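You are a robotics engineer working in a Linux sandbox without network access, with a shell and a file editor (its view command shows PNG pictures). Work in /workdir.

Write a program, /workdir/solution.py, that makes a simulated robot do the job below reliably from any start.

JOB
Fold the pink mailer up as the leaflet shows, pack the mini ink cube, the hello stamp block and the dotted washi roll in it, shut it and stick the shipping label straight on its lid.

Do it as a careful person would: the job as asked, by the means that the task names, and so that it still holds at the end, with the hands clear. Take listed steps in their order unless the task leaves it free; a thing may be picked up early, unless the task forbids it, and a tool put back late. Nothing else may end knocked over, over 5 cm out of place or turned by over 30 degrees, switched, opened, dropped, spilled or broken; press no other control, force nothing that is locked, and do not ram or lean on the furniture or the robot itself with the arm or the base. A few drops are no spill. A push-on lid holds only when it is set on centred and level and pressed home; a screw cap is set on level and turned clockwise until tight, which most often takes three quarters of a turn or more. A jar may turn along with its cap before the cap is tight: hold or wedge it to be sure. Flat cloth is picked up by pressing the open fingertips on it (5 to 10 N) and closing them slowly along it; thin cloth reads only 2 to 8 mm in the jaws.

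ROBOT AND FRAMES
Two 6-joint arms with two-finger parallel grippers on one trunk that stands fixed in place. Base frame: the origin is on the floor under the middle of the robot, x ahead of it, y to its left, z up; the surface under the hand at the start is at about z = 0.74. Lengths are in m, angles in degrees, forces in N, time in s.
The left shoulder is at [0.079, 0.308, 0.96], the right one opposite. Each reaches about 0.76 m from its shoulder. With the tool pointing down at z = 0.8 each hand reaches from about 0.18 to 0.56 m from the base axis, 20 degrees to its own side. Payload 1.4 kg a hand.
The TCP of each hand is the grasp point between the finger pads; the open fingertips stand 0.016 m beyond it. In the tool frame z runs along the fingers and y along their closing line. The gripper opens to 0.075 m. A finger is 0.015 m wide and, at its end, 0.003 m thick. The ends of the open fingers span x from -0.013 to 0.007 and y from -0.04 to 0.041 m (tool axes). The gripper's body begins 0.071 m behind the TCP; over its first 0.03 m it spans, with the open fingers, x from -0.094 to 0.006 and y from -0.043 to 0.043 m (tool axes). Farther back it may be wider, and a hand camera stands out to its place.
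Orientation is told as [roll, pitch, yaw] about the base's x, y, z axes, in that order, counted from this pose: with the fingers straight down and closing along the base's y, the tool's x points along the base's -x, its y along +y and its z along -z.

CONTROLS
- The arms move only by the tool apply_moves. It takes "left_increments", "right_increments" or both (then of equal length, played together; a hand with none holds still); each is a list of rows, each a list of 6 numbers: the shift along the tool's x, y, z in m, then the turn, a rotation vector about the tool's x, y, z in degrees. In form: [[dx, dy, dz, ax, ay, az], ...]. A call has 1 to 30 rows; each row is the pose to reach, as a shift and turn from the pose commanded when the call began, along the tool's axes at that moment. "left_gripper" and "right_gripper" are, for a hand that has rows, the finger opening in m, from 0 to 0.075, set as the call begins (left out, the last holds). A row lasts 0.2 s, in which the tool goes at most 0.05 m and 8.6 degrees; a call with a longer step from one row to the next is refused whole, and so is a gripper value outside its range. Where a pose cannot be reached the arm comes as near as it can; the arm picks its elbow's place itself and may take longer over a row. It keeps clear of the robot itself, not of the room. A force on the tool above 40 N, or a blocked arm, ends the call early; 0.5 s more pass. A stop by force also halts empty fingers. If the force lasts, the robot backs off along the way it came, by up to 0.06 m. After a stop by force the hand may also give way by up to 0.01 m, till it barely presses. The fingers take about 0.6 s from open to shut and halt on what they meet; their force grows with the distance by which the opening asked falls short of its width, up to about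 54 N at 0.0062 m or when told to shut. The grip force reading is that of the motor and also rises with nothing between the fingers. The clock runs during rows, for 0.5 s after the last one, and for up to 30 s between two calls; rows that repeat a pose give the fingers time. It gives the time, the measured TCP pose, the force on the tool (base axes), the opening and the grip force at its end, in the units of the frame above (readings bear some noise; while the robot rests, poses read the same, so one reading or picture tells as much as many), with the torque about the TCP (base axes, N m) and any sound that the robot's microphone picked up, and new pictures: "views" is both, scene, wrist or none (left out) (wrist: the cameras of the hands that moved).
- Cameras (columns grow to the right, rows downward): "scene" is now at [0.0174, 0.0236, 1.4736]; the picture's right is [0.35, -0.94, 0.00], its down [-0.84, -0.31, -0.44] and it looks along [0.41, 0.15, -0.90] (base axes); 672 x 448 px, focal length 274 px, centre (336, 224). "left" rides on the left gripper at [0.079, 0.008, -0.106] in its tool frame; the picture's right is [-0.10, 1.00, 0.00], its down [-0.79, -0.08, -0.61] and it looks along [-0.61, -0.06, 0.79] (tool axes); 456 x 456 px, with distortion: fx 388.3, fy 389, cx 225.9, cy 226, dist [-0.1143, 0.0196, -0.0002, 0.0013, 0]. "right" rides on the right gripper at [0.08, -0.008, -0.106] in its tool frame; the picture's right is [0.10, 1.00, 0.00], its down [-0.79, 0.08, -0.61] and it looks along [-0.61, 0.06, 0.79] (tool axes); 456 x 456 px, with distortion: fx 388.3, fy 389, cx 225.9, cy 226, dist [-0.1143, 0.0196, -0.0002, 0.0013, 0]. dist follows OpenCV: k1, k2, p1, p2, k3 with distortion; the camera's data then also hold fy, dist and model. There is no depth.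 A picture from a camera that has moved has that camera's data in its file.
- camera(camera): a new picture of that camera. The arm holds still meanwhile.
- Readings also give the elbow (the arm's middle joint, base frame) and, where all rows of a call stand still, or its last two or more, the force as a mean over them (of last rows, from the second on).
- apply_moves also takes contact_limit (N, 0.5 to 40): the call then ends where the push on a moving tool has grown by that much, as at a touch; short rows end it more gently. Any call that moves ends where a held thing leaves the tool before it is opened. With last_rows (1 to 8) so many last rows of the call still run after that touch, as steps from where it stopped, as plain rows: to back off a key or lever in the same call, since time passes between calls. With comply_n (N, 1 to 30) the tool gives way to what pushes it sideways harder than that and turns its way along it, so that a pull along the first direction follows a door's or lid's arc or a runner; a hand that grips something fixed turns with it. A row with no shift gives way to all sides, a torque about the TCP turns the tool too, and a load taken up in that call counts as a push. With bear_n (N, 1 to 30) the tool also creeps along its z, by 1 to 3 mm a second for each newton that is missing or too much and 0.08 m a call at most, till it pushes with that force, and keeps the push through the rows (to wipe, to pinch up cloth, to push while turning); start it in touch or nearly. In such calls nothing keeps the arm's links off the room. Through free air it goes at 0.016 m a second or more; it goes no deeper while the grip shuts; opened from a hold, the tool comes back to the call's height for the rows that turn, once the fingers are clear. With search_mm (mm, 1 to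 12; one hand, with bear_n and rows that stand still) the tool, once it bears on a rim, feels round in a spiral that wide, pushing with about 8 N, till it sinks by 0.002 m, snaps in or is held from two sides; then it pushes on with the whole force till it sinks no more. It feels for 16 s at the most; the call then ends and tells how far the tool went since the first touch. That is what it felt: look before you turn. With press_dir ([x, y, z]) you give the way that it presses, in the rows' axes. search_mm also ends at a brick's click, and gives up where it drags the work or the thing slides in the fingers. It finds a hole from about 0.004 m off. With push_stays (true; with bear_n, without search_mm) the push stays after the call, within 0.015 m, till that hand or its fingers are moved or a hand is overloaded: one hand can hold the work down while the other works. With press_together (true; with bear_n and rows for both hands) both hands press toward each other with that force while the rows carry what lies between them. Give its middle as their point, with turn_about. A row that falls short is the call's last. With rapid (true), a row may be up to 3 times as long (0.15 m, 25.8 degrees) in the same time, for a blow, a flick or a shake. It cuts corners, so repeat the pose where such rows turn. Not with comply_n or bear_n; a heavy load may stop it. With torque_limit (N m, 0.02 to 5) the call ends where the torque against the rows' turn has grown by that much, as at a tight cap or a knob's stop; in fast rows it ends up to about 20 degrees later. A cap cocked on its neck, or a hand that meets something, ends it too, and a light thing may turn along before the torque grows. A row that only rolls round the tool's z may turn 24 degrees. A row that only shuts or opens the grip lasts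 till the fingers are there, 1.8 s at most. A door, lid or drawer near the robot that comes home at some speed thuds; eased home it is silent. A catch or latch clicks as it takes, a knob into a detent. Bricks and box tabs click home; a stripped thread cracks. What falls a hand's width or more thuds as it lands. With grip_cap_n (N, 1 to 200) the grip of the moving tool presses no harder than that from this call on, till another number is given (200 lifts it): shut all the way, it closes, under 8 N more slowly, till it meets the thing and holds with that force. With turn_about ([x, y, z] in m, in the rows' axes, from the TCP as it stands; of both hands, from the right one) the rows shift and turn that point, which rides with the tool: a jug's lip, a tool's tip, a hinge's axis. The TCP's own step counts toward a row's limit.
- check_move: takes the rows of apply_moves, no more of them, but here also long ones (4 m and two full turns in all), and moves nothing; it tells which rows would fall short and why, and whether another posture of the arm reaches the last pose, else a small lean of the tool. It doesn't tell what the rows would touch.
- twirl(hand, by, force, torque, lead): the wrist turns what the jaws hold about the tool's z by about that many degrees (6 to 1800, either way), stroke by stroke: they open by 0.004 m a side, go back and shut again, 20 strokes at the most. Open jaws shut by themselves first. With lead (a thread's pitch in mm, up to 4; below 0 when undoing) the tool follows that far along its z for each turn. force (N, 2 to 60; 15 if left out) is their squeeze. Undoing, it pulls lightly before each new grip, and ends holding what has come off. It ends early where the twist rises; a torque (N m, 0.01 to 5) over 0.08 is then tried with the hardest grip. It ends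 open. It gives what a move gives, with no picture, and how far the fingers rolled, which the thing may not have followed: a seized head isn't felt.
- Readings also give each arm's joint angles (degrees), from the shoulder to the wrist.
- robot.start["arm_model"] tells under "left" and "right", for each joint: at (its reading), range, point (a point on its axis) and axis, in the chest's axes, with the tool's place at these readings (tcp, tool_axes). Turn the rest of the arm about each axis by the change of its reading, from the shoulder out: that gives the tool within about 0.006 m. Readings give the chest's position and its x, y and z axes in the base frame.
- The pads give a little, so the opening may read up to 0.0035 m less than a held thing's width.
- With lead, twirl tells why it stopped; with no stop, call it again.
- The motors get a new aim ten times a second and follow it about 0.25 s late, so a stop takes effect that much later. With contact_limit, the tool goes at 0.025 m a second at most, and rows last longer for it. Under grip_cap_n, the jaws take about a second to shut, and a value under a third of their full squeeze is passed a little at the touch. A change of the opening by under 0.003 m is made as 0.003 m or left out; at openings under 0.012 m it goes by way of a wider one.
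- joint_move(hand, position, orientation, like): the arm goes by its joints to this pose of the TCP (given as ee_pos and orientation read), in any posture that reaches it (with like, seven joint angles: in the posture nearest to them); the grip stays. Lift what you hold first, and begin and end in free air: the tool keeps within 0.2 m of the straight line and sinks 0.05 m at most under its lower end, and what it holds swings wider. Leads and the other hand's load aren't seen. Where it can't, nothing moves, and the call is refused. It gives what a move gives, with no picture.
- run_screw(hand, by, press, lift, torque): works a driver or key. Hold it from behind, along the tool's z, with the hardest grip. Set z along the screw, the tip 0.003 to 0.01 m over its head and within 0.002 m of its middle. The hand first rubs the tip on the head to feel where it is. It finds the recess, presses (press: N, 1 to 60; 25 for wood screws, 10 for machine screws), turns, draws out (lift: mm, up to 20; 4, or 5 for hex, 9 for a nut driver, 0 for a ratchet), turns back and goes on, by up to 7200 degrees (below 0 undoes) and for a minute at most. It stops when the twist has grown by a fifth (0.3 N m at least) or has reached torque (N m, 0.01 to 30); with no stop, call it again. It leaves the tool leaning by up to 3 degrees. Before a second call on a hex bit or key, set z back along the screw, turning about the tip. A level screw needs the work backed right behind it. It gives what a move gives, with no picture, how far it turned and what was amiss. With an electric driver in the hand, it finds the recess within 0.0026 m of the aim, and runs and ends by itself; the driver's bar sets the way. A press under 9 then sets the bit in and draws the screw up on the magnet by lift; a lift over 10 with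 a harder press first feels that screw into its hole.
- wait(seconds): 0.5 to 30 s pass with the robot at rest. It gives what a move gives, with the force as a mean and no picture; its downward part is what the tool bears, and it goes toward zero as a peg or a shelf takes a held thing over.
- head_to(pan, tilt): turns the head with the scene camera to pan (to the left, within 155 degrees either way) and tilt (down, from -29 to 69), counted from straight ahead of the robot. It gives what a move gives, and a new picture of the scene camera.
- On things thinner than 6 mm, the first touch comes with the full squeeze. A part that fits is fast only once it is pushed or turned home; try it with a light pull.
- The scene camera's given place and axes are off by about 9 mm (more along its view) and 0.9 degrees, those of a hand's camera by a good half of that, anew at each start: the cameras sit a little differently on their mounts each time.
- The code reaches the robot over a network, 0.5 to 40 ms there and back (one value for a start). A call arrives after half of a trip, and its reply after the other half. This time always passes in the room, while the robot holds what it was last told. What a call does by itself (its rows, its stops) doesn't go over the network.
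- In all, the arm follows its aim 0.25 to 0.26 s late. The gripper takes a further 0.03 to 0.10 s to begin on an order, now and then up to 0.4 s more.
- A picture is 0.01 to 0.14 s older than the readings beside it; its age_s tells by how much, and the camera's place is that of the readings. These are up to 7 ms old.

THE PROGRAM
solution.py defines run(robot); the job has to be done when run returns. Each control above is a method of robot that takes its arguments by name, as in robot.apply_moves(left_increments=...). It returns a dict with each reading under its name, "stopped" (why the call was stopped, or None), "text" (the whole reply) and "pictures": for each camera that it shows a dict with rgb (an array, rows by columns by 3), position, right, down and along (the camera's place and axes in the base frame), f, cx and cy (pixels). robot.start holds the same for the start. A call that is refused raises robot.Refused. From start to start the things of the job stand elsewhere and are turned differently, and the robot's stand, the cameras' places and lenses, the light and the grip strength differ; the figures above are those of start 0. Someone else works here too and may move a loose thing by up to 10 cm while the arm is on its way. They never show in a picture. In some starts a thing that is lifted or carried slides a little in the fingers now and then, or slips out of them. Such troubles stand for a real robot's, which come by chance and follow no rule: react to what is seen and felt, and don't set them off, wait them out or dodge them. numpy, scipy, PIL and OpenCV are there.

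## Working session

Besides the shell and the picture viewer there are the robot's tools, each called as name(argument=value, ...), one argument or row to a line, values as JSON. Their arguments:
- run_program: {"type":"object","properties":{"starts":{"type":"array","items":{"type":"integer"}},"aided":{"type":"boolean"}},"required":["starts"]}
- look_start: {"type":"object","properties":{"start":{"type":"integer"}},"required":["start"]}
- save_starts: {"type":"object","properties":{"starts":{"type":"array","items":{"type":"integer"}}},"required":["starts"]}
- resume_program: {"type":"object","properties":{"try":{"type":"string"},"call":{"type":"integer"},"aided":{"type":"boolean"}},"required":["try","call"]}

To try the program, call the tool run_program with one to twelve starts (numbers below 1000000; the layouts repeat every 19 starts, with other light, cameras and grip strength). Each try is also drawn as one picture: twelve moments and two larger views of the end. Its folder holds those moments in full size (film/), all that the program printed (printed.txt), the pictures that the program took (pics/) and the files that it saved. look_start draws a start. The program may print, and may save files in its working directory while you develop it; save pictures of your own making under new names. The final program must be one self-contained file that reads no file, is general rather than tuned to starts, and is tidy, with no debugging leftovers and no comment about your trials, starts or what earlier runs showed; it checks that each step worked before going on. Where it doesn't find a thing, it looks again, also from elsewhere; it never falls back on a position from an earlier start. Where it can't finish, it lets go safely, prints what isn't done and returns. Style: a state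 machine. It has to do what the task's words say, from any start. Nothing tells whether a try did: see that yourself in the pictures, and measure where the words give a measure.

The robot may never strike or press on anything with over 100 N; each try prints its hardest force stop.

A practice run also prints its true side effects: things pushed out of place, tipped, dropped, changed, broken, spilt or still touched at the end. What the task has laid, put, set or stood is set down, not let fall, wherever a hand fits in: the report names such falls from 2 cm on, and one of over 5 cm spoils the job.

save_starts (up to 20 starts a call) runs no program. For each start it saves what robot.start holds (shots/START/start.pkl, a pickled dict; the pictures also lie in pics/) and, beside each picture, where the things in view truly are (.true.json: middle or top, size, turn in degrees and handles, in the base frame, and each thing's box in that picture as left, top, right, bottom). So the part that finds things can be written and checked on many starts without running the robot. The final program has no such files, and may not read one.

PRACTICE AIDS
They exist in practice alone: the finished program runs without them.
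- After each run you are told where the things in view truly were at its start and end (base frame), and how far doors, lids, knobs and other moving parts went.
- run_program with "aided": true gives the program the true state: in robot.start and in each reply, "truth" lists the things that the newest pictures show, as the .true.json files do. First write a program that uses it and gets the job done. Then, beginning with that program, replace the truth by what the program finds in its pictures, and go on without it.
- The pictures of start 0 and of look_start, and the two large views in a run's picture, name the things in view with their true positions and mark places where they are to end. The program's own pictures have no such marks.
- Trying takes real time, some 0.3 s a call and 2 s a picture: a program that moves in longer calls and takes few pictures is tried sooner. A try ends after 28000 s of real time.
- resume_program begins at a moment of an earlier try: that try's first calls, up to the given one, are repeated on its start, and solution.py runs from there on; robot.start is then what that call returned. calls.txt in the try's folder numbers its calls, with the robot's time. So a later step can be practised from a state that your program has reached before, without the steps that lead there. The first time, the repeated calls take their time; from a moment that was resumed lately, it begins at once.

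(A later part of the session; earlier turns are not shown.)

```bash
cd /workdir && cat $(dev/last)/log.txt
```

```text
[192] g11 F1.6 l[-21.8  78.5  28.1] e[ 0.2 -1.5 -0.9] g11.5 T354,3,0 front:79 lo:90 lt:55 li:119 lfe:90 rfe:-9
[193] down6 l[-22.8  82.5  16.7] e[-0.8  2.5 -9.3] g11.5 T354,6,-1 front:80 back:2 lo:90 lt:57 li:120 lfe:90 rfe:-9
[195] g9 F6.5 l[-22.8  81.5  25.9] e[-0.8  1.5 -3.1] g9.1 T355,5,0 z8 t1 front:80 lo:90 lt:59 li:120 lfe:90 rfe:-9
[196] down6 l[-22.8  83.8  16.7] e[-0.8  3.8 -9.3] g9.1 T355,7,0 front:80 back:2 lo:90 lt:59 li:120 lfe:90 rfe:-9
[198] g7 F36.8 l[-25.9  84.6  22.6] e[-3.9  4.6 -6.4] g8.4 T352,9,0 z4 t1 front:80 lo:90 lt:59 li:121 lfe:90 rfe:-9
[199] down6 l[-22.1  83.   16.5] e[-0.1  3.  -9.5] g8.4 T356,6,0 z1 t0 front:80 lo:90 lt:59 li:120 lfe:90 rfe:-9
[203] look ls box [355.9   6.   -0.4] T356,6,0 agr 0.56/203 front=80(80) lo=91(90) lt=59(59) li=120(120) lfe=90(90) rfe=-9(-9)
== checkpoint 203 a t=256.5
[206] x-60 r[-59.1  -5.9  40.5] e[ 2.8 -2.2  0.5] g0.0 T358,6,1 front:80 lo:90 lt:60 li:119 lfe:90 rfe:-9
[207] x-56 r[-57.4  -6.   39.6] e[ 0.5 -2.3 -0.4] g0.0 T360,6,1 front:80 lo:90 lt:61 li:119 lfe:90 rfe:-9
[208] x-53 r[-57.1  -6.3  39.4] e[-2.2 -2.6 -0.6] g0.0 T360,6,2 front:80 lo:90 lt:61 li:119 lfe:90 rfe:-9
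[209] x-50 r[-56.5  -5.9  38.1] e[-4.7 -2.2 -1.9] g0.0 T360,6,2 front:80 lo:90 lt:61 li:119 lfe:90 rfe:-9
[210] x-45 r[-51.9  -6.   37.1] e[-5.  -2.3 -2.9] g0.0 T364,7,3 front:80 lo:90 lt:61 li:119 lfe:90 rfe:-9
[211] off l[-21.3  77.7  15.6] e[ 2.7  1.4 -0.9] g9.1 T361,6,0 z1 t0 front:80 lo:90 lt:61 li:119 lfe:90 rfe:-9
== checkpoint 211 b t=264.8
[212] down6 l[-21.4  78.9   9.3] e[ 2.6  2.6 -6.3] g9.5 T360,7,0 front:80 lo:90 lt:62 li:118 lfe:90 rfe:-9
[213] down12 l[-20.9  81.9   2.4] e[  3.    5.6 -13.2] g9.5 T360,8,0 front:80 lo:90 lt:62 li:117 lfe:90 rfe:-9
[214] down18 l[-21.   81.9   1.8] e[  3.    5.6 -13.8] g9.5 T360,8,0 front:80 lo:90 lt:62 li:117 lfe:90 rfe:-9
[215] down24 l[-21.2  82.1   1.3] e[  2.8   5.8 -14.3] g9.5 T360,8,0 front:81 lo:90 lt:62 li:117 lfe:90 rfe:-9
[217] hard l[-22.   80.3   2.4] e[1.9 4.  1.2] g8.4 T360,8,0 z1 t0 front:81 lo:90 lt:62 li:118 lfe:90 rfe:-9
[218] open l[-22.1  81.3   2.9] e[1.9 5.  1.6] g16.1 T360,8,0 front:81 lo:90 lt:61 li:116 lfe:90 rfe:-9
[222] look lrs box [360.    7.8  -0.1] T360,8,0 agr 0.65/258 front=81(81) lo=90(90) lt=61(61) li=116(116) lfe=90(90) rfe=-9(-9)
```

```bash
cd /workdir && for r in 017 018 019 020; do echo "-- $r"; grep -v "^  call\|look" runs/${r}_start1/log.txt | tail -22 | cut -c1-150; done; tail -25 runs/020_start1/solution.py | grep -v RESUME | cut -c1-260
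```

```text
-- 017
N6 L0 3:0.1(-104,-0.7) 6:1.5(-104,0.9) 9:4.0(-104,2.8) 12:5.5(-103,4.5) 15:7.5(-103,6.2) 18:9.0(-103,7.6) 21:11.1(-102,9.4) 24:-0.0(-72,21.3)
N9 L0 3:1.4(-103,0.5) 6:2.1(-103,1.0) 9:3.4(-103,2.4) 12:5.5(-102,4.3) 15:7.1(-102,5.8) 18:9.3(-102,7.7) 21:-0.0(-58,21.5)
N6 L-10 3:1.0(-102,0.2) 6:1.1(-102,0.2) 9:2.8(-101,1.8) 12:4.0(-101,3.2) 15:6.6(-101,5.5) 18:8.5(-100,7.5) 21:10.1(-100,8.9) 24:12.3(-99,10.7) 28:-0.0
N6 L15 3:0.6(-100,-0.3) 6:2.8(-100,1.7) 9:4.9(-100,4.2) 12:0.6(-80,18.0)
N12 L0 3:0.8(-99,-0.3) 6:1.6(-99,0.3) 9:3.7(-99,2.4) 12:5.4(-99,4.0) 15:6.7(-99,5.0) 18:9.3(-98,7.5) 21:12.0(-94,10.8) 24:12.1(-93,11.1) 28:13.0(-93,1
Traceback (most recent call last):
  File "solution.py", line 927, in run
    try: main(robot)
         ~~~~^^^^^^^
  File "solution.py", line 948, in main
    assert ang('front')>30
           ^^^^^^^^^^^^^^^
AssertionError

-- 018
^^^^^^^^^^^^^^^^^^
  File "solution.py", line 759, in follow
    self.play(joint_paths, pushes, grips, **options)
    ~~~~~~~~~^^^^^^^^^^^^^^^^^^^^^^^^^^^^^^^^^^^^^^^
  File "solution.py", line 746, in play
    self.send(commands, grips, **options)
    ~~~~~~~~~^^^^^^^^^^^^^^^^^^^^^^^^^^^^
  File "solution.py", line 731, in send
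    raise Trouble(f"a move was cut short ({problem}: {self.reply.get(problem, '')})")
<run_path>.Trouble: a move was cut short (left hand out of reach, approached as far as the arm can: row 1 (row 1: the arm would meet the other arm; sh

-- 019
N5 g0 L-5 D12 3:0.1(-0.8) 7:3.2(2.1) 11:5.7(4.4) 15:8.5(6.8) 18:9.6(8.0) 21:11.3(9.8) 24:12.7(11.2) 28:-0.0(22.6)
N4 g50 L3 D1 3:0.8(0.2) 7:1.8(1.2) 11:4.5(3.6) 15:8.5(7.2) 18:9.7(8.6) 21:-0.0(10.4)
N6 g50 L3 D1 3:0.6(-0.1) 7:2.1(1.3) 11:4.7(3.6) 15:6.4(5.3) 18:8.6(7.4) 21:10.4(9.1) 24:11.7(10.4) 28:-0.0(24.0)
N6 g50 L3 D10 3:0.0(-0.5) 7:1.9(1.3) 11:4.3(3.5) 15:7.0(5.8) 18:8.6(7.4) 21:10.0(8.8) 24:12.1(10.9) 28:13.2(11.9) 32:-0.0(27.6)
N8 g50 L10 D1 3:0.1(0.0) 7:1.7(1.7) 11:3.9(3.9) 15:7.4(6.8) 18:9.6(8.8) 21:10.4(9.5) 24:11.2(11.1) 28:-0.0(26.0)
N6 g50 L20 D5 3:0.1(1.3) 7:1.6(2.9) 11:1.0(15.7)
N8 g75 L2 D3 3:0.9(-0.8) 7:0.9(-0.8) 11:3.8(2.1) 15:6.9(4.7) 18:7.9(5.9) 21:9.5(7.2) 24:11.0(8.6) 28:13.0(10.6) 32:15.8(13.6) 36:19.1(16.4) 42:23.9(20
Traceback (most recent call last):
  File "solution.py", line 927, in run
    try: main(robot)
         ~~~~^^^^^^^
  File "solution.py", line 951, in main
    assert ang('front')>30
           ^^^^^^^^^^^^^^^
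AssertionError

-- 020
prelift 12 8.0 0.8
N6 g0 L0 pre 1.4 seated 1.3 7:3.5(1.4) 15:8.8(6.4) 21:13.5(10.8) 24:14.3(11.7) 28:15.0(12.8) 32:18.9(16.5) 36:23.4(20.2) 42:29.3(25.4) 50:37.7(31.0) 6
N7 g0 L-5 pre 15.8 seated 15.7 7:19.7(2.8) 15:26.8(8.7) 21:32.6(13.5) 24:33.9(14.4) 28:37.9(17.6) 32:42.2(20.8) 36:48.6(24.8) 42:51.0(26.6) 50:59.7(31
[101] rest  T353,2,0 front:33
[104] 90 l[-52.1  24.5  45.6] e[  1.2 -17.5   5.6] g0.0 T354,2,0 front:91
[105] off  T354,2,0 front:44
[107] 90 l[-52.   25.8  44.6] e[  1.3 -16.2   4.6] g0.0 T354,2,0 front:91
[108] 90 l[-51.9  26.   44.6] e[  1.4 -16.    4.6] g0.0 T354,2,0 front:91
[109] off  T354,2,0 front:53
[111] 170 l[-25.9  32.3  23.1] e[-12.   -9.7  16.1] g0.0 T354,2,0 front:140 lfe:-10 rfe:-10
[112] 5N l[-26.9  32.9  20.6] e[-13.6  -9.1  17.6] g0.0 T354,2,0 front:142 lfe:-16 rfe:-16
[113] 10N l[-28.5  33.   17.4] e[-15.2  -9.   14.4] g0.0 T354,2,0 front:145 lfe:-22 rfe:-22
[118] off  T354,2,0 front:78 lfe:-9 rfe:-9
== checkpoint 122 front t=168.5
[124] back75 l[-64.5  30.4  42.3] e[ 2.9  2.7 -1.2] g0.0 T354,2,0 front:69 lfe:-9 rfe:-9
[125] off  T354,2,0 front:69 lfe:-9 rfe:-9
[126] back60 l[-74.4  25.2  39.5] e[3.8 1.9 0.5] g0.0 T354,2,0 front:57 lfe:-9 rfe:-9
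[127] off  T354,2,0 front:61 lfe:-9 rfe:-9
[128] back40 l[-82.   26.6  29.8] e[8.2 3.4 0.8] g0.0 T354,2,0 front:42 lfe:-5 rfe:-5
[129] off  T354,2,0 front:61 lfe:-5 rfe:-5
[130] back20 l[-86.1  28.6  17.4] e[12.   5.5  2. ] g0.0 T354,2,0 front:24 lfe:-2 rfe:-2
[131] off  T354,2,0 front:52 lfe:-5 rfe:-5
    def Q(a,r=52,dz=-1): 
        p=P(a,r-1.8*(g>0),dz); return about(p[:3,3],-L*EY)@p@frame((0,g/2,0))
    def seat(N):
        b.move('left',Q(0,58,3),Q(0,57,0),speed=50); b.move('left',Q(0,54,-.5),speed=20,push=(.5,0,-1)); b.move('left',Q(0),push=(N,-N/8,-1))
    g,L=0,0
    for a in(5,7,9,12):
        seat(4); b.move('left',Q(a),speed=20,push=(4,-.5,0)); top=ang('front'); b.move('left',*[Q(a)]*5,Q(a,56),push=[(f,0,0) for f in(3,2,1.3,.6,0,0)]); log('prelift',a,top,ang('front'))
    for N,g,L in((6,0,0),(7,0,-5),(6,50,3),(8,75,2)):
        b.move('left',Q(0,62,30),gap=g)
        seat(4); b.move('left',Q(7),speed=20,push=(4,-.5,0)); b.move('left',*[Q(7)]*5,Q(7,56),push=[(f,0,0) for f in(3,2,1.3,.6,0,0)]); out=f"N{N} g{g} L{L} pre {ang('front')}"
        seat(N); out+=f" seated {ang('front')}"
        for a in(7,15,21,24,28,32,36,42,50,60,70):
            b.move('left',Q(a),speed=20,push=F(a/2,np.interp(a,(30,70),(N,4)),0)); p=(inverse(B)@b.pose('left')@frame((0,-g/2,0)))[:3,3]; out+=f" {a}:{ang('front'):.1f}({p[2]:.1f})"
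            if a>8 and ang('front')<a/2-4: break
        log(out)
        if ang('front')>30: break
    b.move('left',Q(60,90),P(60,90),gap=0); st(j,'rest',[]); b.move('left',P(20,70),P(3,60),P(3,52)); A=range(10,71,10); b.move('left',*[P(a,48) for a in A],push=[F(a/2,4) for a in A])
    assert ang('front')>30
    arc((80,45),(90,40)); st(j,'90',['left']); b.move('left',P(80,50),P(30,70)); st(j,'off',[])
    b.move('left',P(20,60),P(40,45)); arc((50,42),(60,40),(70,40),(80,40),(90,40)); st(j,'90',['left']); b.note(j.robot.wait(seconds=20)); st(j,'90',['left']);  b.move('left',P(80,50),P(30,70)); st(j,'off',[])
    b.move('left',P(20,60),P(40,45)); arc(*[(a,40) for a in range(50,171,10)]); st(j,'170',['left']); b.move('left',P(180,40,3),push=(0,0,-5)); st(j,'5N',['left']); b.move('left',P(180,40,3),push=(0,0,-10)); st(j,'10N',['left']); sync(j,'left','scene','right')
    b.move('left',*[P(a,40) for a in range(170,59,-10)]); st(j,'off',[]); sync(j,'left','scene','right'); checkpoint(j,'front')
    b.move('left',P(70,70),P(110,70),P(115,45))
    for a in(75,60,40,20):
        b.move('left',P(90,45),P(a,45)); st(j,f'back{a}',['left']);b.move('left',P(90,45),P(110,45)); st(j,'off',[])
```

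```bash
cd /workdir && cat > dev/e3.py <<'EOF'
def main(robot):
    j=restore(robot); b=j.body; tr=j.tracker; B=tr.box
    G0=50; R=31
    H=lambda z:B@stance((-51.5,-35,z),-90,35,-90)
    b.view('scene')
    b.move('right',shifted(b.goal('right'),75*EZ),H(75),H(25)); b.settle('right'); st(j,'over'); b.grip('right',0); b.move('right',H(25),push=(0,0,-8)); st(j,'pinch')
    sync(j,'left','right','scene'); B=tr.box
    def P(p,g=G0,l=-2): return B@stance((-22,*p),180,l,90)@frame((0,g/2+1,0))
    U=lambda a:vec(cos(a),sin(a))
    def S(o,t,i,r): return vec(83.2,1.35)+53.1*U(o)+6.9*U(o+t)+r*U(o+t+i)+1.8*U(o+t+i-90)
    for t,i,g in((75,25,50),(80,40,46),(85,52,36),(90,62,28),(90,74,21),(90,84,16),(90,90,12),(90,90,9),(90,90,0)):
        b.move('left',P(S(89,t,i,R),max(g,9)),push=(0,.5,-3 if i<60 else -1),gap=g,speed=60); b.grip('left',g); st(j,f'i{i} g{g} F{b.reply["left_grasp_force"]}',['left'])
    sync(j,'left','right'); checkpoint(j,'squeezed'); b.view('scene')
    b.move('left',b.goal('left')); b.move('left',b.goal('left'),gap=30); st(j,'open',['left']); b.move('left',shifted(b.goal('left'),60*EZ)); st(j,'off',[]); b.grip('right',40); b.move('right',H(80)); sync(j,'left','right','scene'); checkpoint(j,'side')
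EOF
dev/build.py dev/e3.py runs/029_start1/c0164.pkl
```

```text
(no output)
```

resume_program(
  try="029_start1",
  call=164,
  aided=true,
)

```text
start 1: the program ran to its end; ended at 258 s after 42 calls; force stops 0; side effects: none; picture: runs/032_start1/film.png
truly, at the start (base frame, m): pink mailer middle [0.352, 0.001, 0.75], turned -89.0 degrees; mini ink cube middle [0.571, 0.204, 0.758], turned 100.0 degrees; pink mailer inside top [0.356, 0.001, 0.752], turned -89.0 degrees; hello stamp block middle [0.514, 0.273, 0.758], turned 81.0 degrees; dotted washi roll middle [0.395, 0.386, 0.757], turned 137.0 degrees; shipping label middle [0.446, -0.313, 0.824], turned -89.0 degrees; pink mailer right front ear middle [0.277, -0.102, 0.75], turned to -0.0 degrees (shut 90.0, open 0.0); pink mailer front wall middle [0.274, 0.0, 0.75], turned to 0.0 degrees (shut 90.0, open 0.0); pink mailer right outer wall middle [0.353, -0.109, 0.75], turned to 0.0 degrees (shut 90.0, open 0.0); pink mailer right wall top middle [0.354, -0.139, 0.75], turned to -0.0 degrees (shut 90.0, open 0.0); pink mailer right inner wall middle [0.354, -0.168, 0.75], turned to -0.0 degrees (shut 90.0, open 0.0); pink mailer right back ear middle [0.43, -0.1, 0.75], turned to 0.0 degrees (shut 90.0, open 0.0); pink mailer left front ear middle [0.274, 0.102, 0.75], turned to -0.0 degrees (shut 90.0, open 0.0); pink mailer back wall middle [0.43, 0.002, 0.75], turned to -0.0 degrees (shut 90.0, open 0.0); green project mat middle [0.427, 0.002, 0.744], turned -89.0 degrees; pink mailer left inner wall middle [0.35, 0.17, 0.75], turned to -0.0 degrees (shut 90.0, open 0.0)
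truly, at the end (base frame, m): pink mailer middle [0.354, 0.001, 0.75], turned -90.0 degrees; mini ink cube middle [0.572, 0.204, 0.758], turned 100.0 degrees; pink mailer inside top [0.358, 0.001, 0.752], turned -90.0 degrees; hello stamp block middle [0.514, 0.273, 0.758], turned 81.0 degrees; dotted washi roll middle [0.395, 0.386, 0.757], turned 137.0 degrees; pink mailer left wall top middle [0.354, 0.081, 0.804], turned to 78.6 degrees (shut 90.0, open 0.0); pink mailer left inner wall middle [0.354, 0.077, 0.779], turned to 100.5 degrees (shut 90.0, open 0.0); pink mailer left front ear middle [0.325, 0.081, 0.775], turned to 89.5 degrees (shut 90.0, open 0.0); pink mailer left outer wall middle [0.354, 0.084, 0.777], turned to 89.6 degrees (shut 90.0, open 0.0); pink mailer front wall middle [0.303, 0.001, 0.777], turned to 90.5 degrees (shut 90.0, open 0.0); pink mailer right front ear middle [0.3, -0.101, 0.776], turned to -8.6 degrees (shut 90.0, open 0.0); pink mailer right outer wall middle [0.354, -0.109, 0.751], turned to 0.4 degrees (shut 90.0, open 0.0); pink mailer right wall top middle [0.354, -0.139, 0.751], turned to -0.0 degrees (shut 90.0, open 0.0); pink mailer left back ear middle [0.431, 0.103, 0.751], turned to 0.1 degrees (shut 90.0, open 0.0); pink mailer right inner wall middle [0.354, -0.168, 0.751], turned to -0.0 degrees (shut 90.0, open 0.0); green project mat middle [0.427, 0.002, 0.744], turned -89.0 degrees
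truly, parts that move: pink mailer right front ear turns from 90 (shut) to 0 (open) degrees: -0 at the start, -8.6 to -0 on the way, -8.6 at the end; pink mailer front wall turns from 90 (shut) to 0 (open) degrees: 0 at the start, 0 to 90.6 on the way, 90.5 at the end; pink mailer right outer wall turns from 90 (shut) to 0 (open) degrees: 0 at the start, 0 to 0.4 on the way, 0.4 at the end; pink mailer right wall top turns from 90 (shut) to 0 (open) degrees: -0 at the start, -0 to -0 on the way, -0 at the end; pink mailer right inner wall turns from 90 (shut) to 0 (open) degrees: -0 at the start, -0 to -0 on the way, -0 at the end; pink mailer right back ear turns from 90 (shut) to 0 (open) degrees: 0 at the start, 0 to 0 on the way, 0 at the end; pink mailer left front ear turns from 90 (shut) to 0 (open) degrees: -0 at the start, -0 to 90.9 on the way, 89.5 at the end; pink mailer back wall turns from 90 (shut) to 0 (open) degrees: -0 at the start, -0 to -0 on the way, 0 at the end
```

```bash
cd /workdir && cat $(dev/last)/log.txt | cut -c1-250
```

```text
[169] over l[-24.1  78.2  63.1] e[-2.   0.4 -1.5] g49.7 r[-49.5 -35.1  25.9] e[ 2.  -0.1  0.9] g55.6 T354,2,0 front:74 back:2 lo:81 lt:79 li:11 lfe:90 rfe:-9
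[171] pinch l[-23.9  78.   63. ] e[-1.8  0.2 -1.6] g49.7 r[-51.6 -35.7  24.7] e[-0.1 -0.7 -0.3] g2.4 T354,2,0 z1 t0 front:91 lo:80 lt:80 li:10 lfe:90 rfe:-9
[175] look lrs box [353.8   1.9  -0. ] T354,2,0 z1 t0 agr 0.81/286 front=91(91) lo=81(80) lt=80(80) li=10(10) lfe=90(90) rfe=-9(-9)
[177] i25 g50 F0.3 l[-23.7  76.4  52. ] e[-1.7  3.8 -2.2] g49.7 T354,1,0 front:91 back:2 lo:82 lt:93 li:14 lfe:90 rfe:-9
[179] i40 g46 F0.1 l[-23.5  75.6  47.5] e[-1.5  2.3  4.3] g45.8 T354,1,0 front:91 back:2 lo:82 lt:86 li:28 lfe:89 rfe:-9
[181] i52 g36 F0.2 l[-23.   73.2  33.7] e[-1.  -0.2 -1.1] g35.7 T354,1,0 front:91 lo:88 lt:99 li:37 lfe:89 rfe:-9
[183] i62 g28 F0.4 l[-22.8  72.3  30.3] e[-0.8 -3.3  1.5] g28.0 T354,1,0 front:91 lo:89 lt:99 li:45 lfe:89 rfe:-9
[185] i74 g21 F0.4 l[-22.4  74.5  26.9] e[-0.4 -3.4  1.1] g21.0 T354,1,0 front:91 lo:90 lt:100 li:58 lfe:90 rfe:-9
[187] i84 g16 F13.6 l[-21.7  76.   27.2] e[ 0.3 -4.6  2.9] g17.1 T354,1,0 front:91 lo:90 lt:86 li:78 lfe:90 rfe:-9
[189] i90 g12 F25.8 l[-21.8  76.7  27.6] e[ 0.2 -5.2  3.8] g14.7 T354,1,0 front:90 lo:90 lt:76 li:91 lfe:91 rfe:-9
[191] i90 g9 F4.9 l[-21.8  79.4  27. ] e[ 0.2 -1.   3.2] g9.5 T354,1,0 front:90 lo:90 lt:74 li:106 lfe:90 rfe:-9
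[193] i90 g0 F59.1 l[-21.7  79.2  27.1] e[ 0.3 -1.2  3.3] g8.8 T354,1,0 front:90 lo:90 lt:74 li:106 lfe:90 rfe:-9
[196] look lr box [354.    1.1   0. ] T354,1,0 agr 0.47/65 front=91(90) lo=90(90) lt=74(74) li=106(106) lfe=90(90) rfe=-9(-9)
== checkpoint 196 squeezed t=252.2
[199] open l[-22.4  81.7  25. ] e[-0.2  0.5  1.2] g29.7 T354,1,0 front:90 lo:90 lt:77 li:102 lfe:90 rfe:-9
[200] off  T354,1,0 front:90 lo:90 lt:78 li:101 lfe:90 rfe:-9
[206] look lrs box [353.8   1.7  -0.3] T354,1,0 agr 0.79/455 front=91(90) lo=89(90) lt=78(79) li=100(100) lfe=89(90) rfe=-8(-9)
== checkpoint 206 side t=258.3
```

```bash
cd /workdir && sed -n '188,193p' runs/032_start1/calls.txt | cut -c1-300; grep -il "click" -r runs/032_start1 | head; cat > dev/e3.py <<'EOF'
def main(robot):
    j=restore(robot); b=j.body; tr=j.tracker; B=tr.box
    H=lambda z:B@stance((0,-42,z),-90,35,-90)
    b.view('scene'); b.move('right',H(80),H(5),gap=56); b.move('right',H(3),push=(0,0,-14)); log(b.reply['text'][-900:])
    Q=lambda x,z:B@stance((x,45,z),90,30,90)
    b.swing({'left':Q(-35,80)},grips={'left':0}); b.move('left',Q(-35,45),Q(-46,45)); b.view('scene')
    for f in(1,2,3,5):
        b.move('left',Q(-48,45),push=(-f,0,0)); st(j,f'out{f}',['left']); b.move('left',Q(-40,45)); st(j,'off',[])
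    P=lambda y,z:B@stance((0,y,z),90,20,90)
    b.move('left',Q(-35,80),P(79,75),P(79,60))
    for f in(3,6,12):
        b.move('left',P(79,57),push=(0,0,-f)); st(j,f'press{f}',['left']); b.move('left',P(79,62)); st(j,'off',[])
    b.note(j.robot.wait(seconds=30)); st(j,'30s',[]); b.move('left',P(79,90),P(50,90),P(50,45),P(65,45))
    for f in(2,4,7):
        b.move('left',P(66,45),push=(0,f,0)); st(j,f'side{f}',['left']); b.move('left',P(55,45)); st(j,'off',[])
EOF
dev/build.py dev/e3.py runs/032_start1/c0206.pkl; dev/mont.py 3 1 runs/032_start1/o0206{l,r,s}.jpg
```

```text
188 246.8 s apply_moves
189 247.7 s apply_moves
190 248.9 s apply_moves
191 249.8 s apply_moves
192 251.3 s apply_moves
193 252.2 s apply_moves
(456, 1368, 3)
```

resume_program(
  try="032_start1",
  call=206,
  aided=true,
)

```text
start 1: the program ran to its end; ended at 320 s after 29 calls; force stops 0; side effects: km box is still touched; picture: runs/033_start1/film.png
truly, at the start (base frame, m): pink mailer middle [0.352, 0.001, 0.75], turned -89.0 degrees; mini ink cube middle [0.571, 0.204, 0.758], turned 100.0 degrees; pink mailer inside top [0.356, 0.001, 0.752], turned -89.0 degrees; hello stamp block middle [0.514, 0.273, 0.758], turned 81.0 degrees; dotted washi roll middle [0.395, 0.386, 0.757], turned 137.0 degrees; shipping label middle [0.446, -0.313, 0.824], turned -89.0 degrees; pink mailer right front ear middle [0.277, -0.102, 0.75], turned to -0.0 degrees (shut 90.0, open 0.0); pink mailer front wall middle [0.274, 0.0, 0.75], turned to 0.0 degrees (shut 90.0, open 0.0); pink mailer right outer wall middle [0.353, -0.109, 0.75], turned to 0.0 degrees (shut 90.0, open 0.0); pink mailer right wall top middle [0.354, -0.139, 0.75], turned to -0.0 degrees (shut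 90.0, open 0.0); pink mailer right inner wall middle [0.354, -0.168, 0.75], turned to -0.0 degrees (shut 90.0, open 0.0); pink mailer right back ear middle [0.43, -0.1, 0.75], turned to 0.0 degrees (shut 90.0, open 0.0); pink mailer left front ear middle [0.274, 0.102, 0.75], turned to -0.0 degrees (shut 90.0, open 0.0); pink mailer back wall middle [0.43, 0.002, 0.75], turned to -0.0 degrees (shut 90.0, open 0.0); green project mat middle [0.427, 0.002, 0.744], turned -89.0 degrees; pink mailer left inner wall middle [0.35, 0.17, 0.75], turned to -0.0 degrees (shut 90.0, open 0.0)
truly, at the end (base frame, m): pink mailer middle [0.354, 0.001, 0.75], turned -90.0 degrees; mini ink cube middle [0.572, 0.204, 0.758], turned 100.0 degrees; pink mailer inside top [0.358, 0.001, 0.752], turned -90.0 degrees; hello stamp block middle [0.514, 0.273, 0.758], turned 81.0 degrees; dotted washi roll middle [0.395, 0.386, 0.757], turned 137.0 degrees; shipping label middle [0.446, -0.313, 0.824], turned -89.0 degrees; pink mailer left wall top middle [0.354, 0.082, 0.804], turned to 80.5 degrees (shut 90.0, open 0.0); pink mailer left inner wall middle [0.354, 0.078, 0.779], turned to 98.6 degrees (shut 90.0, open 0.0); pink mailer left outer wall middle [0.354, 0.085, 0.777], turned to 89.4 degrees (shut 90.0, open 0.0); pink mailer left front ear middle [0.322, 0.081, 0.778], turned to 89.4 degrees (shut 90.0, open 0.0); pink mailer right outer wall middle [0.355, -0.109, 0.751], turned to 0.4 degrees (shut 90.0, open 0.0); pink mailer front wall middle [0.299, 0.001, 0.776], turned to 82.4 degrees (shut 90.0, open 0.0); pink mailer right front ear middle [0.296, -0.101, 0.775], turned to -8.6 degrees (shut 90.0, open 0.0); pink mailer right wall top middle [0.355, -0.139,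 0.751], turned to -0.0 degrees (shut 90.0, open 0.0); green project mat middle [0.427, 0.002, 0.744], turned -89.0 degrees; pink mailer right back ear middle [0.431, -0.101, 0.751], turned to 0.0 degrees (shut 90.0, open 0.0)
truly, parts that move: pink mailer right front ear turns from 90 (shut) to 0 (open) degrees: -0 at the start, -8.6 to -0 on the way, -8.6 at the end; pink mailer front wall turns from 90 (shut) to 0 (open) degrees: 0 at the start, 0 to 90.6 on the way, 82.4 at the end; pink mailer right outer wall turns from 90 (shut) to 0 (open) degrees: 0 at the start, 0 to 0.4 on the way, 0.4 at the end; pink mailer right wall top turns from 90 (shut) to 0 (open) degrees: -0 at the start, -0 to -0 on the way, -0 at the end; pink mailer right inner wall turns from 90 (shut) to 0 (open) degrees: -0 at the start, -0 to -0 on the way, -0 at the end; pink mailer right back ear turns from 90 (shut) to 0 (open) degrees: 0 at the start, 0 to 0 on the way, 0 at the end; pink mailer left front ear turns from 90 (shut) to 0 (open) degrees: -0 at the start, -0 to 90.9 on the way, 89.4 at the end; pink mailer back wall turns from 90 (shut) to 0 (open) degrees: -0 at the start, -0 to -0 on the way, 0 at the end
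```

```bash
cd /workdir && cat $(dev/last)/log.txt | cut -c1-250
```

```text
time: 262.3
left_ee_pos: [0.3331, 0.085, 0.8494]
left_orientation: [2.5, 1.9, 2.6]
left_wrist_force: [-0.4, -1.5, -1.5]
left_ft_torque: [-0.07, 0.0, 0.01]
left_finger_gap: 0.0297
left_grasp_force: 0.1
left_joint angles: [34.2, 32.3, 0.0, 93.7, 57.1, 90.8, 36.8]
left_elbow: [0.193, 0.209, 1.1831]
right_ee_pos: [0.3486, -0.0423, 0.7685]
right_orientation: [-2.1, -34.9, 92.6]
right_wrist_force: [0.5, -0.7, 17.0]
right_ft_torque: [0.02, 0.05, 0.04]
right_finger_gap: 0.0563
right_grasp_force: 0.1
right_joint angles: [34.8, 30.3, 0.0, 122.2, 5.2, 62.3, -51.6]
right_elbow: [0.1859, -0.2118, 1.1879]
right joints allow a turn about the tool's z of: [180.0, -60.0]
chest position: [-0.0003, 0.0001, 0.9599]
chest axes: [[1.0, 0.0, 0.0002], [0.0, 1.0, 0.0], [-0.0002, 0.0, 1.0]]
head pan, tilt: [0.0, 63.9]
[213] out1 l[-51.8  47.3  43. ] e[-3.8  2.3 -2. ] g0.0 T354,1,0 front:83 back:2 lo:90 lt:80 li:100 lfe:89 rfe:-9
[214] off  T354,1,0 front:83 back:2 lo:90 lt:80 li:100 lfe:89 rfe:-9
[215] out2 l[-53.3  49.5  41.5] e[-5.3  4.5 -3.5] g0.0 T354,1,0 front:82 back:2 lo:89 lt:80 li:100 lfe:89 rfe:-9
[216] off  T354,1,0 front:82 back:2 lo:89 lt:80 li:100 lfe:89 rfe:-9
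[217] out3 l[-53.6  50.3  40.2] e[-5.6  5.3 -4.8] g0.0 T354,1,0 front:82 back:2 lo:89 lt:79 li:100 lfe:90 rfe:-9
[218] off  T354,1,0 front:82 back:2 lo:89 lt:79 li:100 lfe:90 rfe:-9
[219] out5 l[-55.   50.5  42.6] e[-7.   5.5 -2.4] g0.0 T354,1,0 front:82 back:2 lo:89 lt:79 li:100 lfe:90 rfe:-9
[220] off  T354,1,0 front:82 back:2 lo:89 lt:79 li:100 lfe:90 rfe:-9
[222] press3 l[-1.7 82.5 54.9] e[-1.7  3.5 -2.1] g0.0 T354,1,0 front:82 back:2 lo:89 lt:79 li:100 lfe:89 rfe:-9
[223] off  T354,1,0 front:82 back:2 lo:89 lt:79 li:100 lfe:89 rfe:-9
[224] press6 l[-3.6 87.3 53.2] e[-3.6  8.3 -3.8] g0.0 T354,1,0 front:82 back:2 lo:89 lt:79 li:100 lfe:89 rfe:-9
[225] off  T354,1,0 front:82 back:2 lo:89 lt:79 li:100 lfe:89 rfe:-9
[226] press12 l[-4.4 88.6 52.1] e[-4.4  9.6 -4.9] g0.0 T354,1,0 front:82 back:2 lo:89 lt:80 li:100 lfe:89 rfe:-9
[227] off  T354,1,0 front:82 back:2 lo:89 lt:80 li:99 lfe:89 rfe:-9
[228] 30s  T354,1,0 front:82 back:2 lo:89 lt:80 li:99 lfe:89 rfe:-9
[230] side2 l[-1.4 64.6 42.6] e[-1.4 -1.4 -2.4] g0.0 T354,1,0 front:82 back:2 lo:90 lt:80 li:99 lfe:89 rfe:-9
[231] off  T354,1,0 front:82 back:2 lo:89 lt:80 li:99 lfe:89 rfe:-9
[232] side4 l[ 0.8 66.2 43.5] e[ 0.8  0.2 -1.5] g0.0 T354,1,0 front:82 back:2 lo:89 lt:80 li:99 lfe:89 rfe:-9
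[233] off  T354,1,0 front:82 back:2 lo:89 lt:80 li:99 lfe:89 rfe:-9
[234] side7 l[ 0.7 67.9 44. ] e[ 0.7  1.9 -1. ] g0.0 T354,1,0 front:82 back:2 lo:89 lt:80 li:99 lfe:89 rfe:-9
[235] off  T354,1,0 front:82 back:2 lo:89 lt:80 li:99 lfe:89 rfe:-9
```

View /workdir/tmp/m.png

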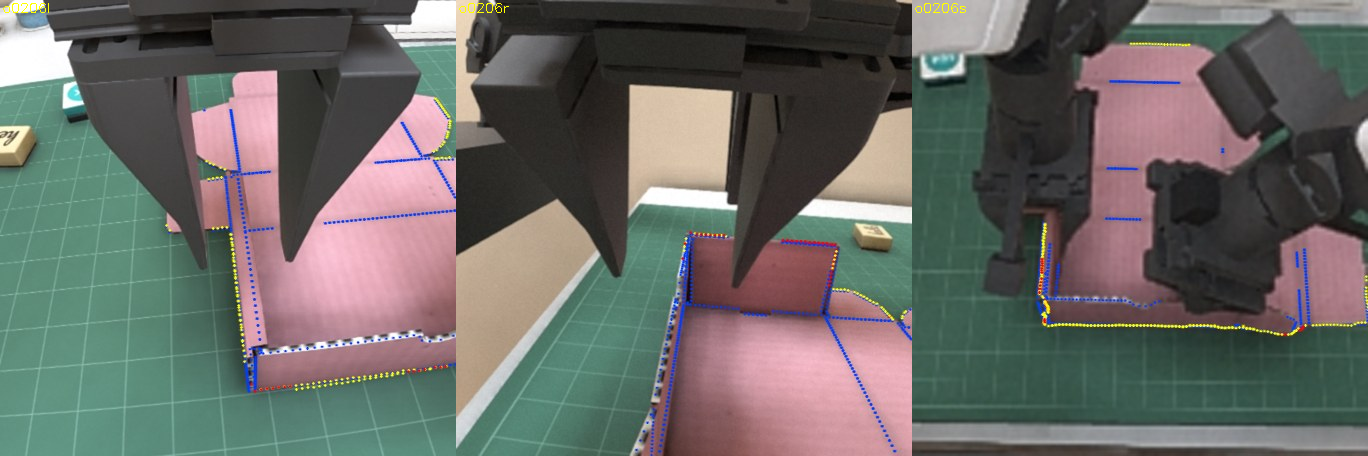

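```bash
cd /workdir && cat > dev/e3.py <<'EOF'
def main(robot):
    j=restore(robot); b=j.body; tr=j.tracker; B=tr.box
    for at in ARM_AT.values(): tr.state[at+2]+=1.1
    def P(a,r=42): return B@stance((-51.5-r*cos(a)-3.2,50,r*sin(a)+1.3),90,30,90)
    def w(s): b.note(j.robot.wait(seconds=s))
    b.move('left',shifted(b.goal('left'),70*EZ)); b.swing({'left':shifted(P(50),60*EZ)},grips={'left':0}); b.move('left',P(50)); b.view('scene')
    for top,hold,sp in((90,0,10),(90,10,10),(90,30,10),(105,10,10),(105,10,60),(105,10,3)):
        b.move('left',P(75),P(top),speed=30,push=(1,0,0)); a=ang('front')
        if hold: w(hold)
        b.move('left',P(90),P(72),speed=sp,push=(.7,0,0)); b.move('left',P(55)); r=ang('front'); w(10); log(top,hold,sp,'held',a,'rest',r,ang('front'))
EOF
dev/build.py dev/e3.py runs/022_start1/c0141.pkl
```

```text
(no output)
```

resume_program(
  try="022_start1",
  call=141,
  aided=true,
)

```text
start 1: the program ran to its end; ended at 379 s after 34 calls; force stops 0; side effects: km box is still touched; picture: runs/034_start1/film.png
truly, at the start (base frame, m): pink mailer middle [0.352, 0.001, 0.75], turned -89.0 degrees; mini ink cube middle [0.571, 0.204, 0.758], turned 100.0 degrees; pink mailer inside top [0.356, 0.001, 0.752], turned -89.0 degrees; hello stamp block middle [0.514, 0.273, 0.758], turned 81.0 degrees; dotted washi roll middle [0.395, 0.386, 0.757], turned 137.0 degrees; shipping label middle [0.446, -0.313, 0.824], turned -89.0 degrees; pink mailer right front ear middle [0.277, -0.102, 0.75], turned to -0.0 degrees (shut 90.0, open 0.0); pink mailer front wall middle [0.274, 0.0, 0.75], turned to 0.0 degrees (shut 90.0, open 0.0); pink mailer right outer wall middle [0.353, -0.109, 0.75], turned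 to 0.0 degrees (shut 90.0, open 0.0); pink mailer right wall top middle [0.354, -0.139, 0.75], turned to -0.0 degrees (shut 90.0, open 0.0); pink mailer right inner wall middle [0.354, -0.168, 0.75], turned to -0.0 degrees (shut 90.0, open 0.0); pink mailer right back ear middle [0.43, -0.1, 0.75], turned to 0.0 degrees (shut 90.0, open 0.0); pink mailer left front ear middle [0.274, 0.102, 0.75], turned to -0.0 degrees (shut 90.0, open 0.0); pink mailer back wall middle [0.43, 0.002, 0.75], turned to -0.0 degrees (shut 90.0, open 0.0); green project mat middle [0.427, 0.002, 0.744], turned -89.0 degrees; pink mailer left inner wall middle [0.35, 0.17, 0.75], turned to -0.0 degrees (shut 90.0, open 0.0)
truly, at the end (base frame, m): pink mailer middle [0.354, 0.002, 0.75], turned -90.0 degrees; mini ink cube middle [0.572, 0.204, 0.758], turned 100.0 degrees; pink mailer inside top [0.358, 0.002, 0.752], turned -90.0 degrees; hello stamp block middle [0.514, 0.273, 0.758], turned 81.0 degrees; dotted washi roll middle [0.395, 0.386, 0.757], turned 137.0 degrees; shipping label middle [0.447, -0.313, 0.824], turned -89.0 degrees; pink mailer left front ear middle [0.32, 0.082, 0.78], turned to 89.5 degrees (shut 90.0, open 0.0); pink mailer right outer wall middle [0.354, -0.108, 0.75], turned to 0.0 degrees (shut 90.0, open 0.0); pink mailer front wall middle [0.298, 0.002, 0.776], turned to 78.6 degrees (shut 90.0, open 0.0); pink mailer right front ear middle [0.295, -0.1, 0.774], turned to -8.6 degrees (shut 90.0, open 0.0); pink mailer right wall top middle [0.355, -0.137, 0.75], turned to -0.0 degrees (shut 90.0, open 0.0); green project mat middle [0.427, 0.002, 0.744], turned -89.0 degrees; pink mailer right back ear middle [0.431, -0.1, 0.751], turned to 0.0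 degrees (shut 90.0, open 0.0); pink mailer back wall middle [0.432, 0.003, 0.751], turned to 0.0 degrees (shut 90.0, open 0.0); pink mailer left outer wall middle [0.354, 0.112, 0.75], turned to 0.0 degrees (shut 90.0, open 0.0); pink mailer right inner wall middle [0.355, -0.166, 0.75], turned to -0.0 degrees (shut 90.0, open 0.0)
truly, parts that move: pink mailer right front ear turns from 90 (shut) to 0 (open) degrees: -0 at the start, -8.6 to -0 on the way, -8.6 at the end; pink mailer front wall turns from 90 (shut) to 0 (open) degrees: 0 at the start, 0 to 90.7 on the way, 78.6 at the end; pink mailer right outer wall turns from 90 (shut) to 0 (open) degrees: 0 at the start, 0 to 0 on the way, 0 at the end; pink mailer right wall top turns from 90 (shut) to 0 (open) degrees: -0 at the start, -0 to -0 on the way, -0 at the end; pink mailer right inner wall turns from 90 (shut) to 0 (open) degrees: -0 at the start, -0 to -0 on the way, -0 at the end; pink mailer right back ear turns from 90 (shut) to 0 (open) degrees: 0 at the start, 0 to 0 on the way, 0 at the end; pink mailer left front ear turns from 90 (shut) to 0 (open) degrees: -0 at the start, -0 to 89.5 on the way, 89.5 at the end; pink mailer back wall turns from 90 (shut) to 0 (open) degrees: -0 at the start, -0 to 0.1 on the way, 0 at the end
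```

```bash
cd /workdir && cat $(dev/last)/log.txt | cut -c1-250
```

```text
90 0 10 held 90.7 rest 78.7 78.6
90 10 10 held 90.7 rest 78.7 78.6
90 30 10 held 90.7 rest 78.7 78.6
105 10 10 held 90.7 rest 78.7 78.6
105 10 60 held 90.7 rest 78.7 78.6
105 10 3 held 90.7 rest 78.6 78.6
```

```bash
cd /workdir && cat > dev/e3.py <<'EOF'
def main(robot):
    j=restore(robot); b=j.body; tr=j.tracker; B=tr.box
    def P(g,z): return B@stance((-22,84.6-g/2,z),180)
    b.view('scene')
    def go(g,z,f):
        b.move('left',P(g,z),push=(0,.5,-f),gap=g,speed=30); st(j,f'g{g} z{z} f{f} F{b.reply["left_grasp_force"]}',['left'])
    b.move('left',B@stance((-22,75,55),180),push=(0,1,-3)); b.move('left',B@stance((-22,75,45),180),push=(0,1,-3),gap=44); b.move('left',B@stance((-22,74,38),180),push=(0,1,-3),gap=34)
    for a in((26,33,4),(21,28,6),(17,24,7),(13,20,7),(10,15,7)): go(*a)
    for k in range(3):
        for a in((20,20,-1),(24,38,-4),(20,33,6),(16,27,7),(13,21,7),(10,14,7)): go(*a)
    b.move('left',b.goal('left'),gap=30); st(j,'open',['left']); b.move('left',shifted(b.goal('left'),60*EZ)); st(j,'off',[])
EOF
dev/build.py dev/e3.py runs/029_start1/c0164.pkl
```

```text
(no output)
```

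resume_program(
  try="029_start1",
  call=164,
  aided=true,
)

```text
start 1: the program ran to its end; ended at 258 s after 31 calls; force stops 0; side effects: km box is still touched; picture: runs/035_start1/film.png
truly, at the start (base frame, m): pink mailer middle [0.352, 0.001, 0.75], turned -89.0 degrees; mini ink cube middle [0.571, 0.204, 0.758], turned 100.0 degrees; pink mailer inside top [0.356, 0.001, 0.752], turned -89.0 degrees; hello stamp block middle [0.514, 0.273, 0.758], turned 81.0 degrees; dotted washi roll middle [0.395, 0.386, 0.757], turned 137.0 degrees; shipping label middle [0.446, -0.313, 0.824], turned -89.0 degrees; pink mailer right front ear middle [0.277, -0.102, 0.75], turned to -0.0 degrees (shut 90.0, open 0.0); pink mailer front wall middle [0.274, 0.0, 0.75], turned to 0.0 degrees (shut 90.0, open 0.0); pink mailer right outer wall middle [0.353, -0.109, 0.75], turned to 0.0 degrees (shut 90.0, open 0.0); pink mailer right wall top middle [0.354, -0.139, 0.75], turned to -0.0 degrees (shut 90.0, open 0.0); pink mailer right inner wall middle [0.354, -0.168, 0.75], turned to -0.0 degrees (shut 90.0, open 0.0); pink mailer right back ear middle [0.43, -0.1, 0.75], turned to 0.0 degrees (shut 90.0, open 0.0); pink mailer left front ear middle [0.274, 0.102, 0.75], turned to -0.0 degrees (shut 90.0, open 0.0); pink mailer back wall middle [0.43, 0.002, 0.75], turned to -0.0 degrees (shut 90.0, open 0.0); green project mat middle [0.427, 0.002, 0.744], turned -89.0 degrees; pink mailer left inner wall middle [0.35, 0.17, 0.75], turned to -0.0 degrees (shut 90.0, open 0.0)
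truly, at the end (base frame, m): pink mailer middle [0.354, 0.002, 0.75], turned -90.0 degrees; mini ink cube middle [0.572, 0.204, 0.758], turned 100.0 degrees; pink mailer inside top [0.358, 0.002, 0.752], turned -90.0 degrees; hello stamp block middle [0.514, 0.273, 0.758], turned 81.0 degrees; dotted washi roll middle [0.395, 0.386, 0.757], turned 137.0 degrees; shipping label middle [0.446, -0.313, 0.824], turned -89.0 degrees; pink mailer left inner wall middle [0.353, 0.093, 0.807], turned to 69.6 degrees (shut 90.0, open 0.0); pink mailer left wall top middle [0.353, 0.118, 0.796], turned to 40.7 degrees (shut 90.0, open 0.0); pink mailer left front ear middle [0.319, 0.083, 0.78], turned to 86.7 degrees (shut 90.0, open 0.0); pink mailer right outer wall middle [0.354, -0.108, 0.751], turned to 0.0 degrees (shut 90.0, open 0.0); pink mailer left outer wall middle [0.353, 0.102, 0.771], turned to 51.7 degrees (shut 90.0, open 0.0); pink mailer front wall middle [0.297, 0.002, 0.776], turned to 78.6 degrees (shut 90.0, open 0.0); pink mailer right front ear middle [0.294, -0.1, 0.774], turned to -8.6 degrees (shut 90.0, open 0.0); pink mailer right wall top middle [0.354, -0.138, 0.751], turned to -0.0 degrees (shut 90.0, open 0.0); green project mat middle [0.427, 0.002, 0.744], turned -89.0 degrees; pink mailer right back ear middle [0.431, -0.1, 0.751], turned to 0.0 degrees (shut 90.0, open 0.0)
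truly, parts that move: pink mailer right front ear turns from 90 (shut) to 0 (open) degrees: -0 at the start, -8.6 to -0 on the way, -8.6 at the end; pink mailer front wall turns from 90 (shut) to 0 (open) degrees: 0 at the start, 0 to 79.9 on the way, 78.6 at the end; pink mailer right outer wall turns from 90 (shut) to 0 (open) degrees: 0 at the start, 0 to 0 on the way, 0 at the end; pink mailer right wall top turns from 90 (shut) to 0 (open) degrees: -0 at the start, -0 to -0 on the way, -0 at the end; pink mailer right inner wall turns from 90 (shut) to 0 (open) degrees: -0 at the start, -0 to -0 on the way, -0 at the end; pink mailer right back ear turns from 90 (shut) to 0 (open) degrees: 0 at the start, 0 to 0 on the way, 0 at the end; pink mailer left front ear turns from 90 (shut) to 0 (open) degrees: -0 at the start, -0 to 89.9 on the way, 86.7 at the end; pink mailer back wall turns from 90 (shut) to 0 (open) degrees: -0 at the start, -0 to -0 on the way, 0 at the end
```

```bash
cd /workdir && cat $(dev/last)/log.txt | cut -c1-150
```

```text
[169] g26 z33 f4 F1.0 l[-22.8  73.3  35. ] e[-0.8  1.7  2. ] g25.9 T354,2,0 front:75 back:2 lo:88 lt:60 li:84 lfe:89 rfe:-9
[170] g21 z28 f6 F3.4 l[-23.   75.5  32.2] e[-1.   1.4  4.2] g20.3 T354,2,0 front:75 back:2 lo:89 lt:56 li:99 lfe:89 rfe:-9
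[171] g17 z24 f7 F7.6 l[-22.8  76.5  30.8] e[-0.8  0.4  6.8] g17.5 T354,2,0 front:76 back:2 lo:89 lt:54 li:106 lfe:89 rfe:-9
[172] g13 z20 f7 F11.8 l[-22.8  77.9  30. ] e[-0.8 -0.2 10. ] g14.0 T354,2,0 front:76 back:2 lo:90 lt:54 li:113 lfe:89 rfe:-9
[173] g10 z15 f7 F14.6 l[-22.8  78.7  28.9] e[-0.8 -0.9 13.9] g11.9 T354,2,0 front:77 back:2 lo:90 lt:56 li:116 lfe:89 rfe:-9
[174] g20 z20 f-1 F3.4 l[-21.4  75.   22.6] e[0.6 0.4 2.6] g20.3 T354,2,0 front:77 back:2 lo:89 lt:53 li:109 lfe:89 rfe:-9
[175] g24 z38 f-4 F1.2 l[-23.1  75.2  42.9] e[-1.1  2.6  4.9] g22.0 T354,2,0 front:77 back:2 lo:88 lt:52 li:90 lfe:89 rfe:-9
[176] g20 z33 f6 F1.3 l[-21.3  76.2  29.2] e[ 0.7  1.6 -3.8] g19.2 T354,2,0 front:77 back:2 lo:89 lt:58 li:103 lfe:89 rfe:-9
  call 177 apply_moves {'stopped': 'stopped in row 2 (left hand): the held thing left the tool; the commanded pose is now the measured one', 'stopped 
[178] g16 z27 f7 F3.3 l[-21.2  77.6  24.1] e[ 0.8  1.  -2.9] g15.7 T354,2,0 front:78 lo:89 lt:58 li:111 lfe:89 rfe:-9
[179] g13 z21 f7 F5.1 l[-21.3  78.4  22.9] e[0.7 0.3 1.9] g13.6 T354,2,0 front:78 lo:90 lt:59 li:113 lfe:89 rfe:-9
  call 180 apply_moves {'stopped': 'stopped in row 2 (left hand): the held thing left the tool; the commanded pose is now the measured one', 'stopped 
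[181] g10 z14 f7 F2.8 l[-20.5  80.1  11.1] e[ 1.5  0.5 -2.9] g9.8 T354,2,0 front:79 lo:90 lt:58 li:121 lfe:90 rfe:-9
[182] g20 z20 f-1 F0.6 l[-21.1  75.4  18.8] e[ 0.9  0.8 -1.2] g19.9 T354,2,0 front:79 lo:89 lt:54 li:111 lfe:89 rfe:-9
[183] g24 z38 f-4 F0.5 l[-22.5  74.8  40.1] e[-0.5  2.2  2.1] g23.8 T354,2,0 front:79 lo:87 lt:51 li:93 lfe:89 rfe:-9
[184] g20 z33 f6 F0.6 l[-19.   76.5  24.9] e[ 3.   1.9 -8.1] g19.9 T354,2,0 front:79 lo:89 lt:60 li:103 lfe:89 rfe:-9
[185] g16 z27 f7 F1.2 l[-18.9  77.4  17.2] e[ 3.1  0.8 -9.8] g16.1 T354,2,0 front:79 lo:90 lt:60 li:110 lfe:89 rfe:-9
[186] g13 z21 f7 F2.9 l[-19.   78.7  16.2] e[ 3.   0.7 -4.8] g12.6 T354,2,0 front:79 lo:90 lt:61 li:114 lfe:89 rfe:-9
[187] g10 z14 f7 F2.1 l[-18.6  80.2   4.4] e[ 3.4  0.6 -9.6] g9.5 T354,2,0 front:80 lo:90 lt:59 li:120 lfe:90 rfe:-9
[188] g20 z20 f-1 F1.0 l[-20.9  75.3  17.5] e[ 1.2  0.7 -2.5] g20.6 T354,2,0 front:80 lo:89 lt:54 li:110 lfe:89 rfe:-9
[189] g24 z38 f-4 F0.9 l[-22.2  74.9  39.9] e[-0.2  2.3  1.9] g23.8 T354,2,0 front:80 lo:87 lt:52 li:93 lfe:89 rfe:-9
[190] g20 z33 f6 F0.3 l[-20.   77.4  22.2] e[  2.    2.8 -10.8] g18.9 T354,2,0 front:79 lo:89 lt:62 li:105 lfe:89 rfe:-9
[191] g16 z27 f7 F0.9 l[-20.1  79.3  14.2] e[  1.9   2.7 -12.8] g16.1 T354,2,0 front:79 lo:90 lt:62 li:111 lfe:89 rfe:-9
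[192] g13 z21 f7 F0.5 l[-19.4  79.1   8. ] e[  2.6   1.  -13. ] g12.9 T354,2,0 front:80 lo:90 lt:61 li:115 lfe:90 rfe:-9
[193] g10 z14 f7 F0.8 l[-19.   80.9   2.5] e[  3.    1.3 -11.5] g10.1 T354,2,0 front:80 lo:90 lt:60 li:119 lfe:90 rfe:-9
[194] open l[-21.3  85.5   4.2] e[ 0.7  5.9 -9.8] g30.4 T354,2,0 front:80 lo:90 lt:59 li:116 lfe:90 rfe:-9
[195] off  T354,2,0 front:79 lo:52 lt:41 li:70 lfe:87 rfe:-9
```

```bash
cd /workdir && cat > dev/e3.py <<'EOF'
def main(robot):
    j=restore(robot); b=j.body; tr=j.tracker; B=tr.box
    H=lambda z,a=90:B@about(vec(-51.5,0,1.35),(a-90)*EY)@stance((-51.5,-35,z),-90,35,-90)
    def P(g,z): return B@stance((-22,84.6-g/2,z),180)
    def s(tag): log(tag,[ang(n) for n in('front','left outer','left top','left inner','left front ear')],(inverse(B)@b.pose('left'))[:3,3],b.gap('left'),b.reply["left_grasp_force"],tb(truth_now()[0].get('pink mailer')))
    b.view('scene')
    b.move('right',shifted(b.goal('right'),75*EZ),H(75,76),H(25,76)); b.settle('right'); b.grip('right',0); b.move('right',H(25,76),push=(0,0,-8)); s('pinch')
    b.move('left',B@stance((-22,75,55),180),push=(0,1,-3)); b.move('left',B@stance((-22,75,45),180),push=(0,1,-3),gap=44); b.move('left',B@stance((-22,74,38),180),push=(0,1,-3),gap=34); s('34')
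    b.move('left',P(26,33),push=(0,.5,-3),gap=26); s('26'); checkpoint(j,'26')
    b.move('left',P(18,30),push=(0,.5,-3),gap=18); s('18')
    for a in(78,80,82,84,86,88,90,93):
        b.move('right',H(25,a),push=(3,0,-10)); b.move('left',P(18,28),push=(0,.5,-3)); s(a)
EOF
dev/build.py dev/e3.py runs/029_start1/c0164.pkl
```

```text
(no output)
```

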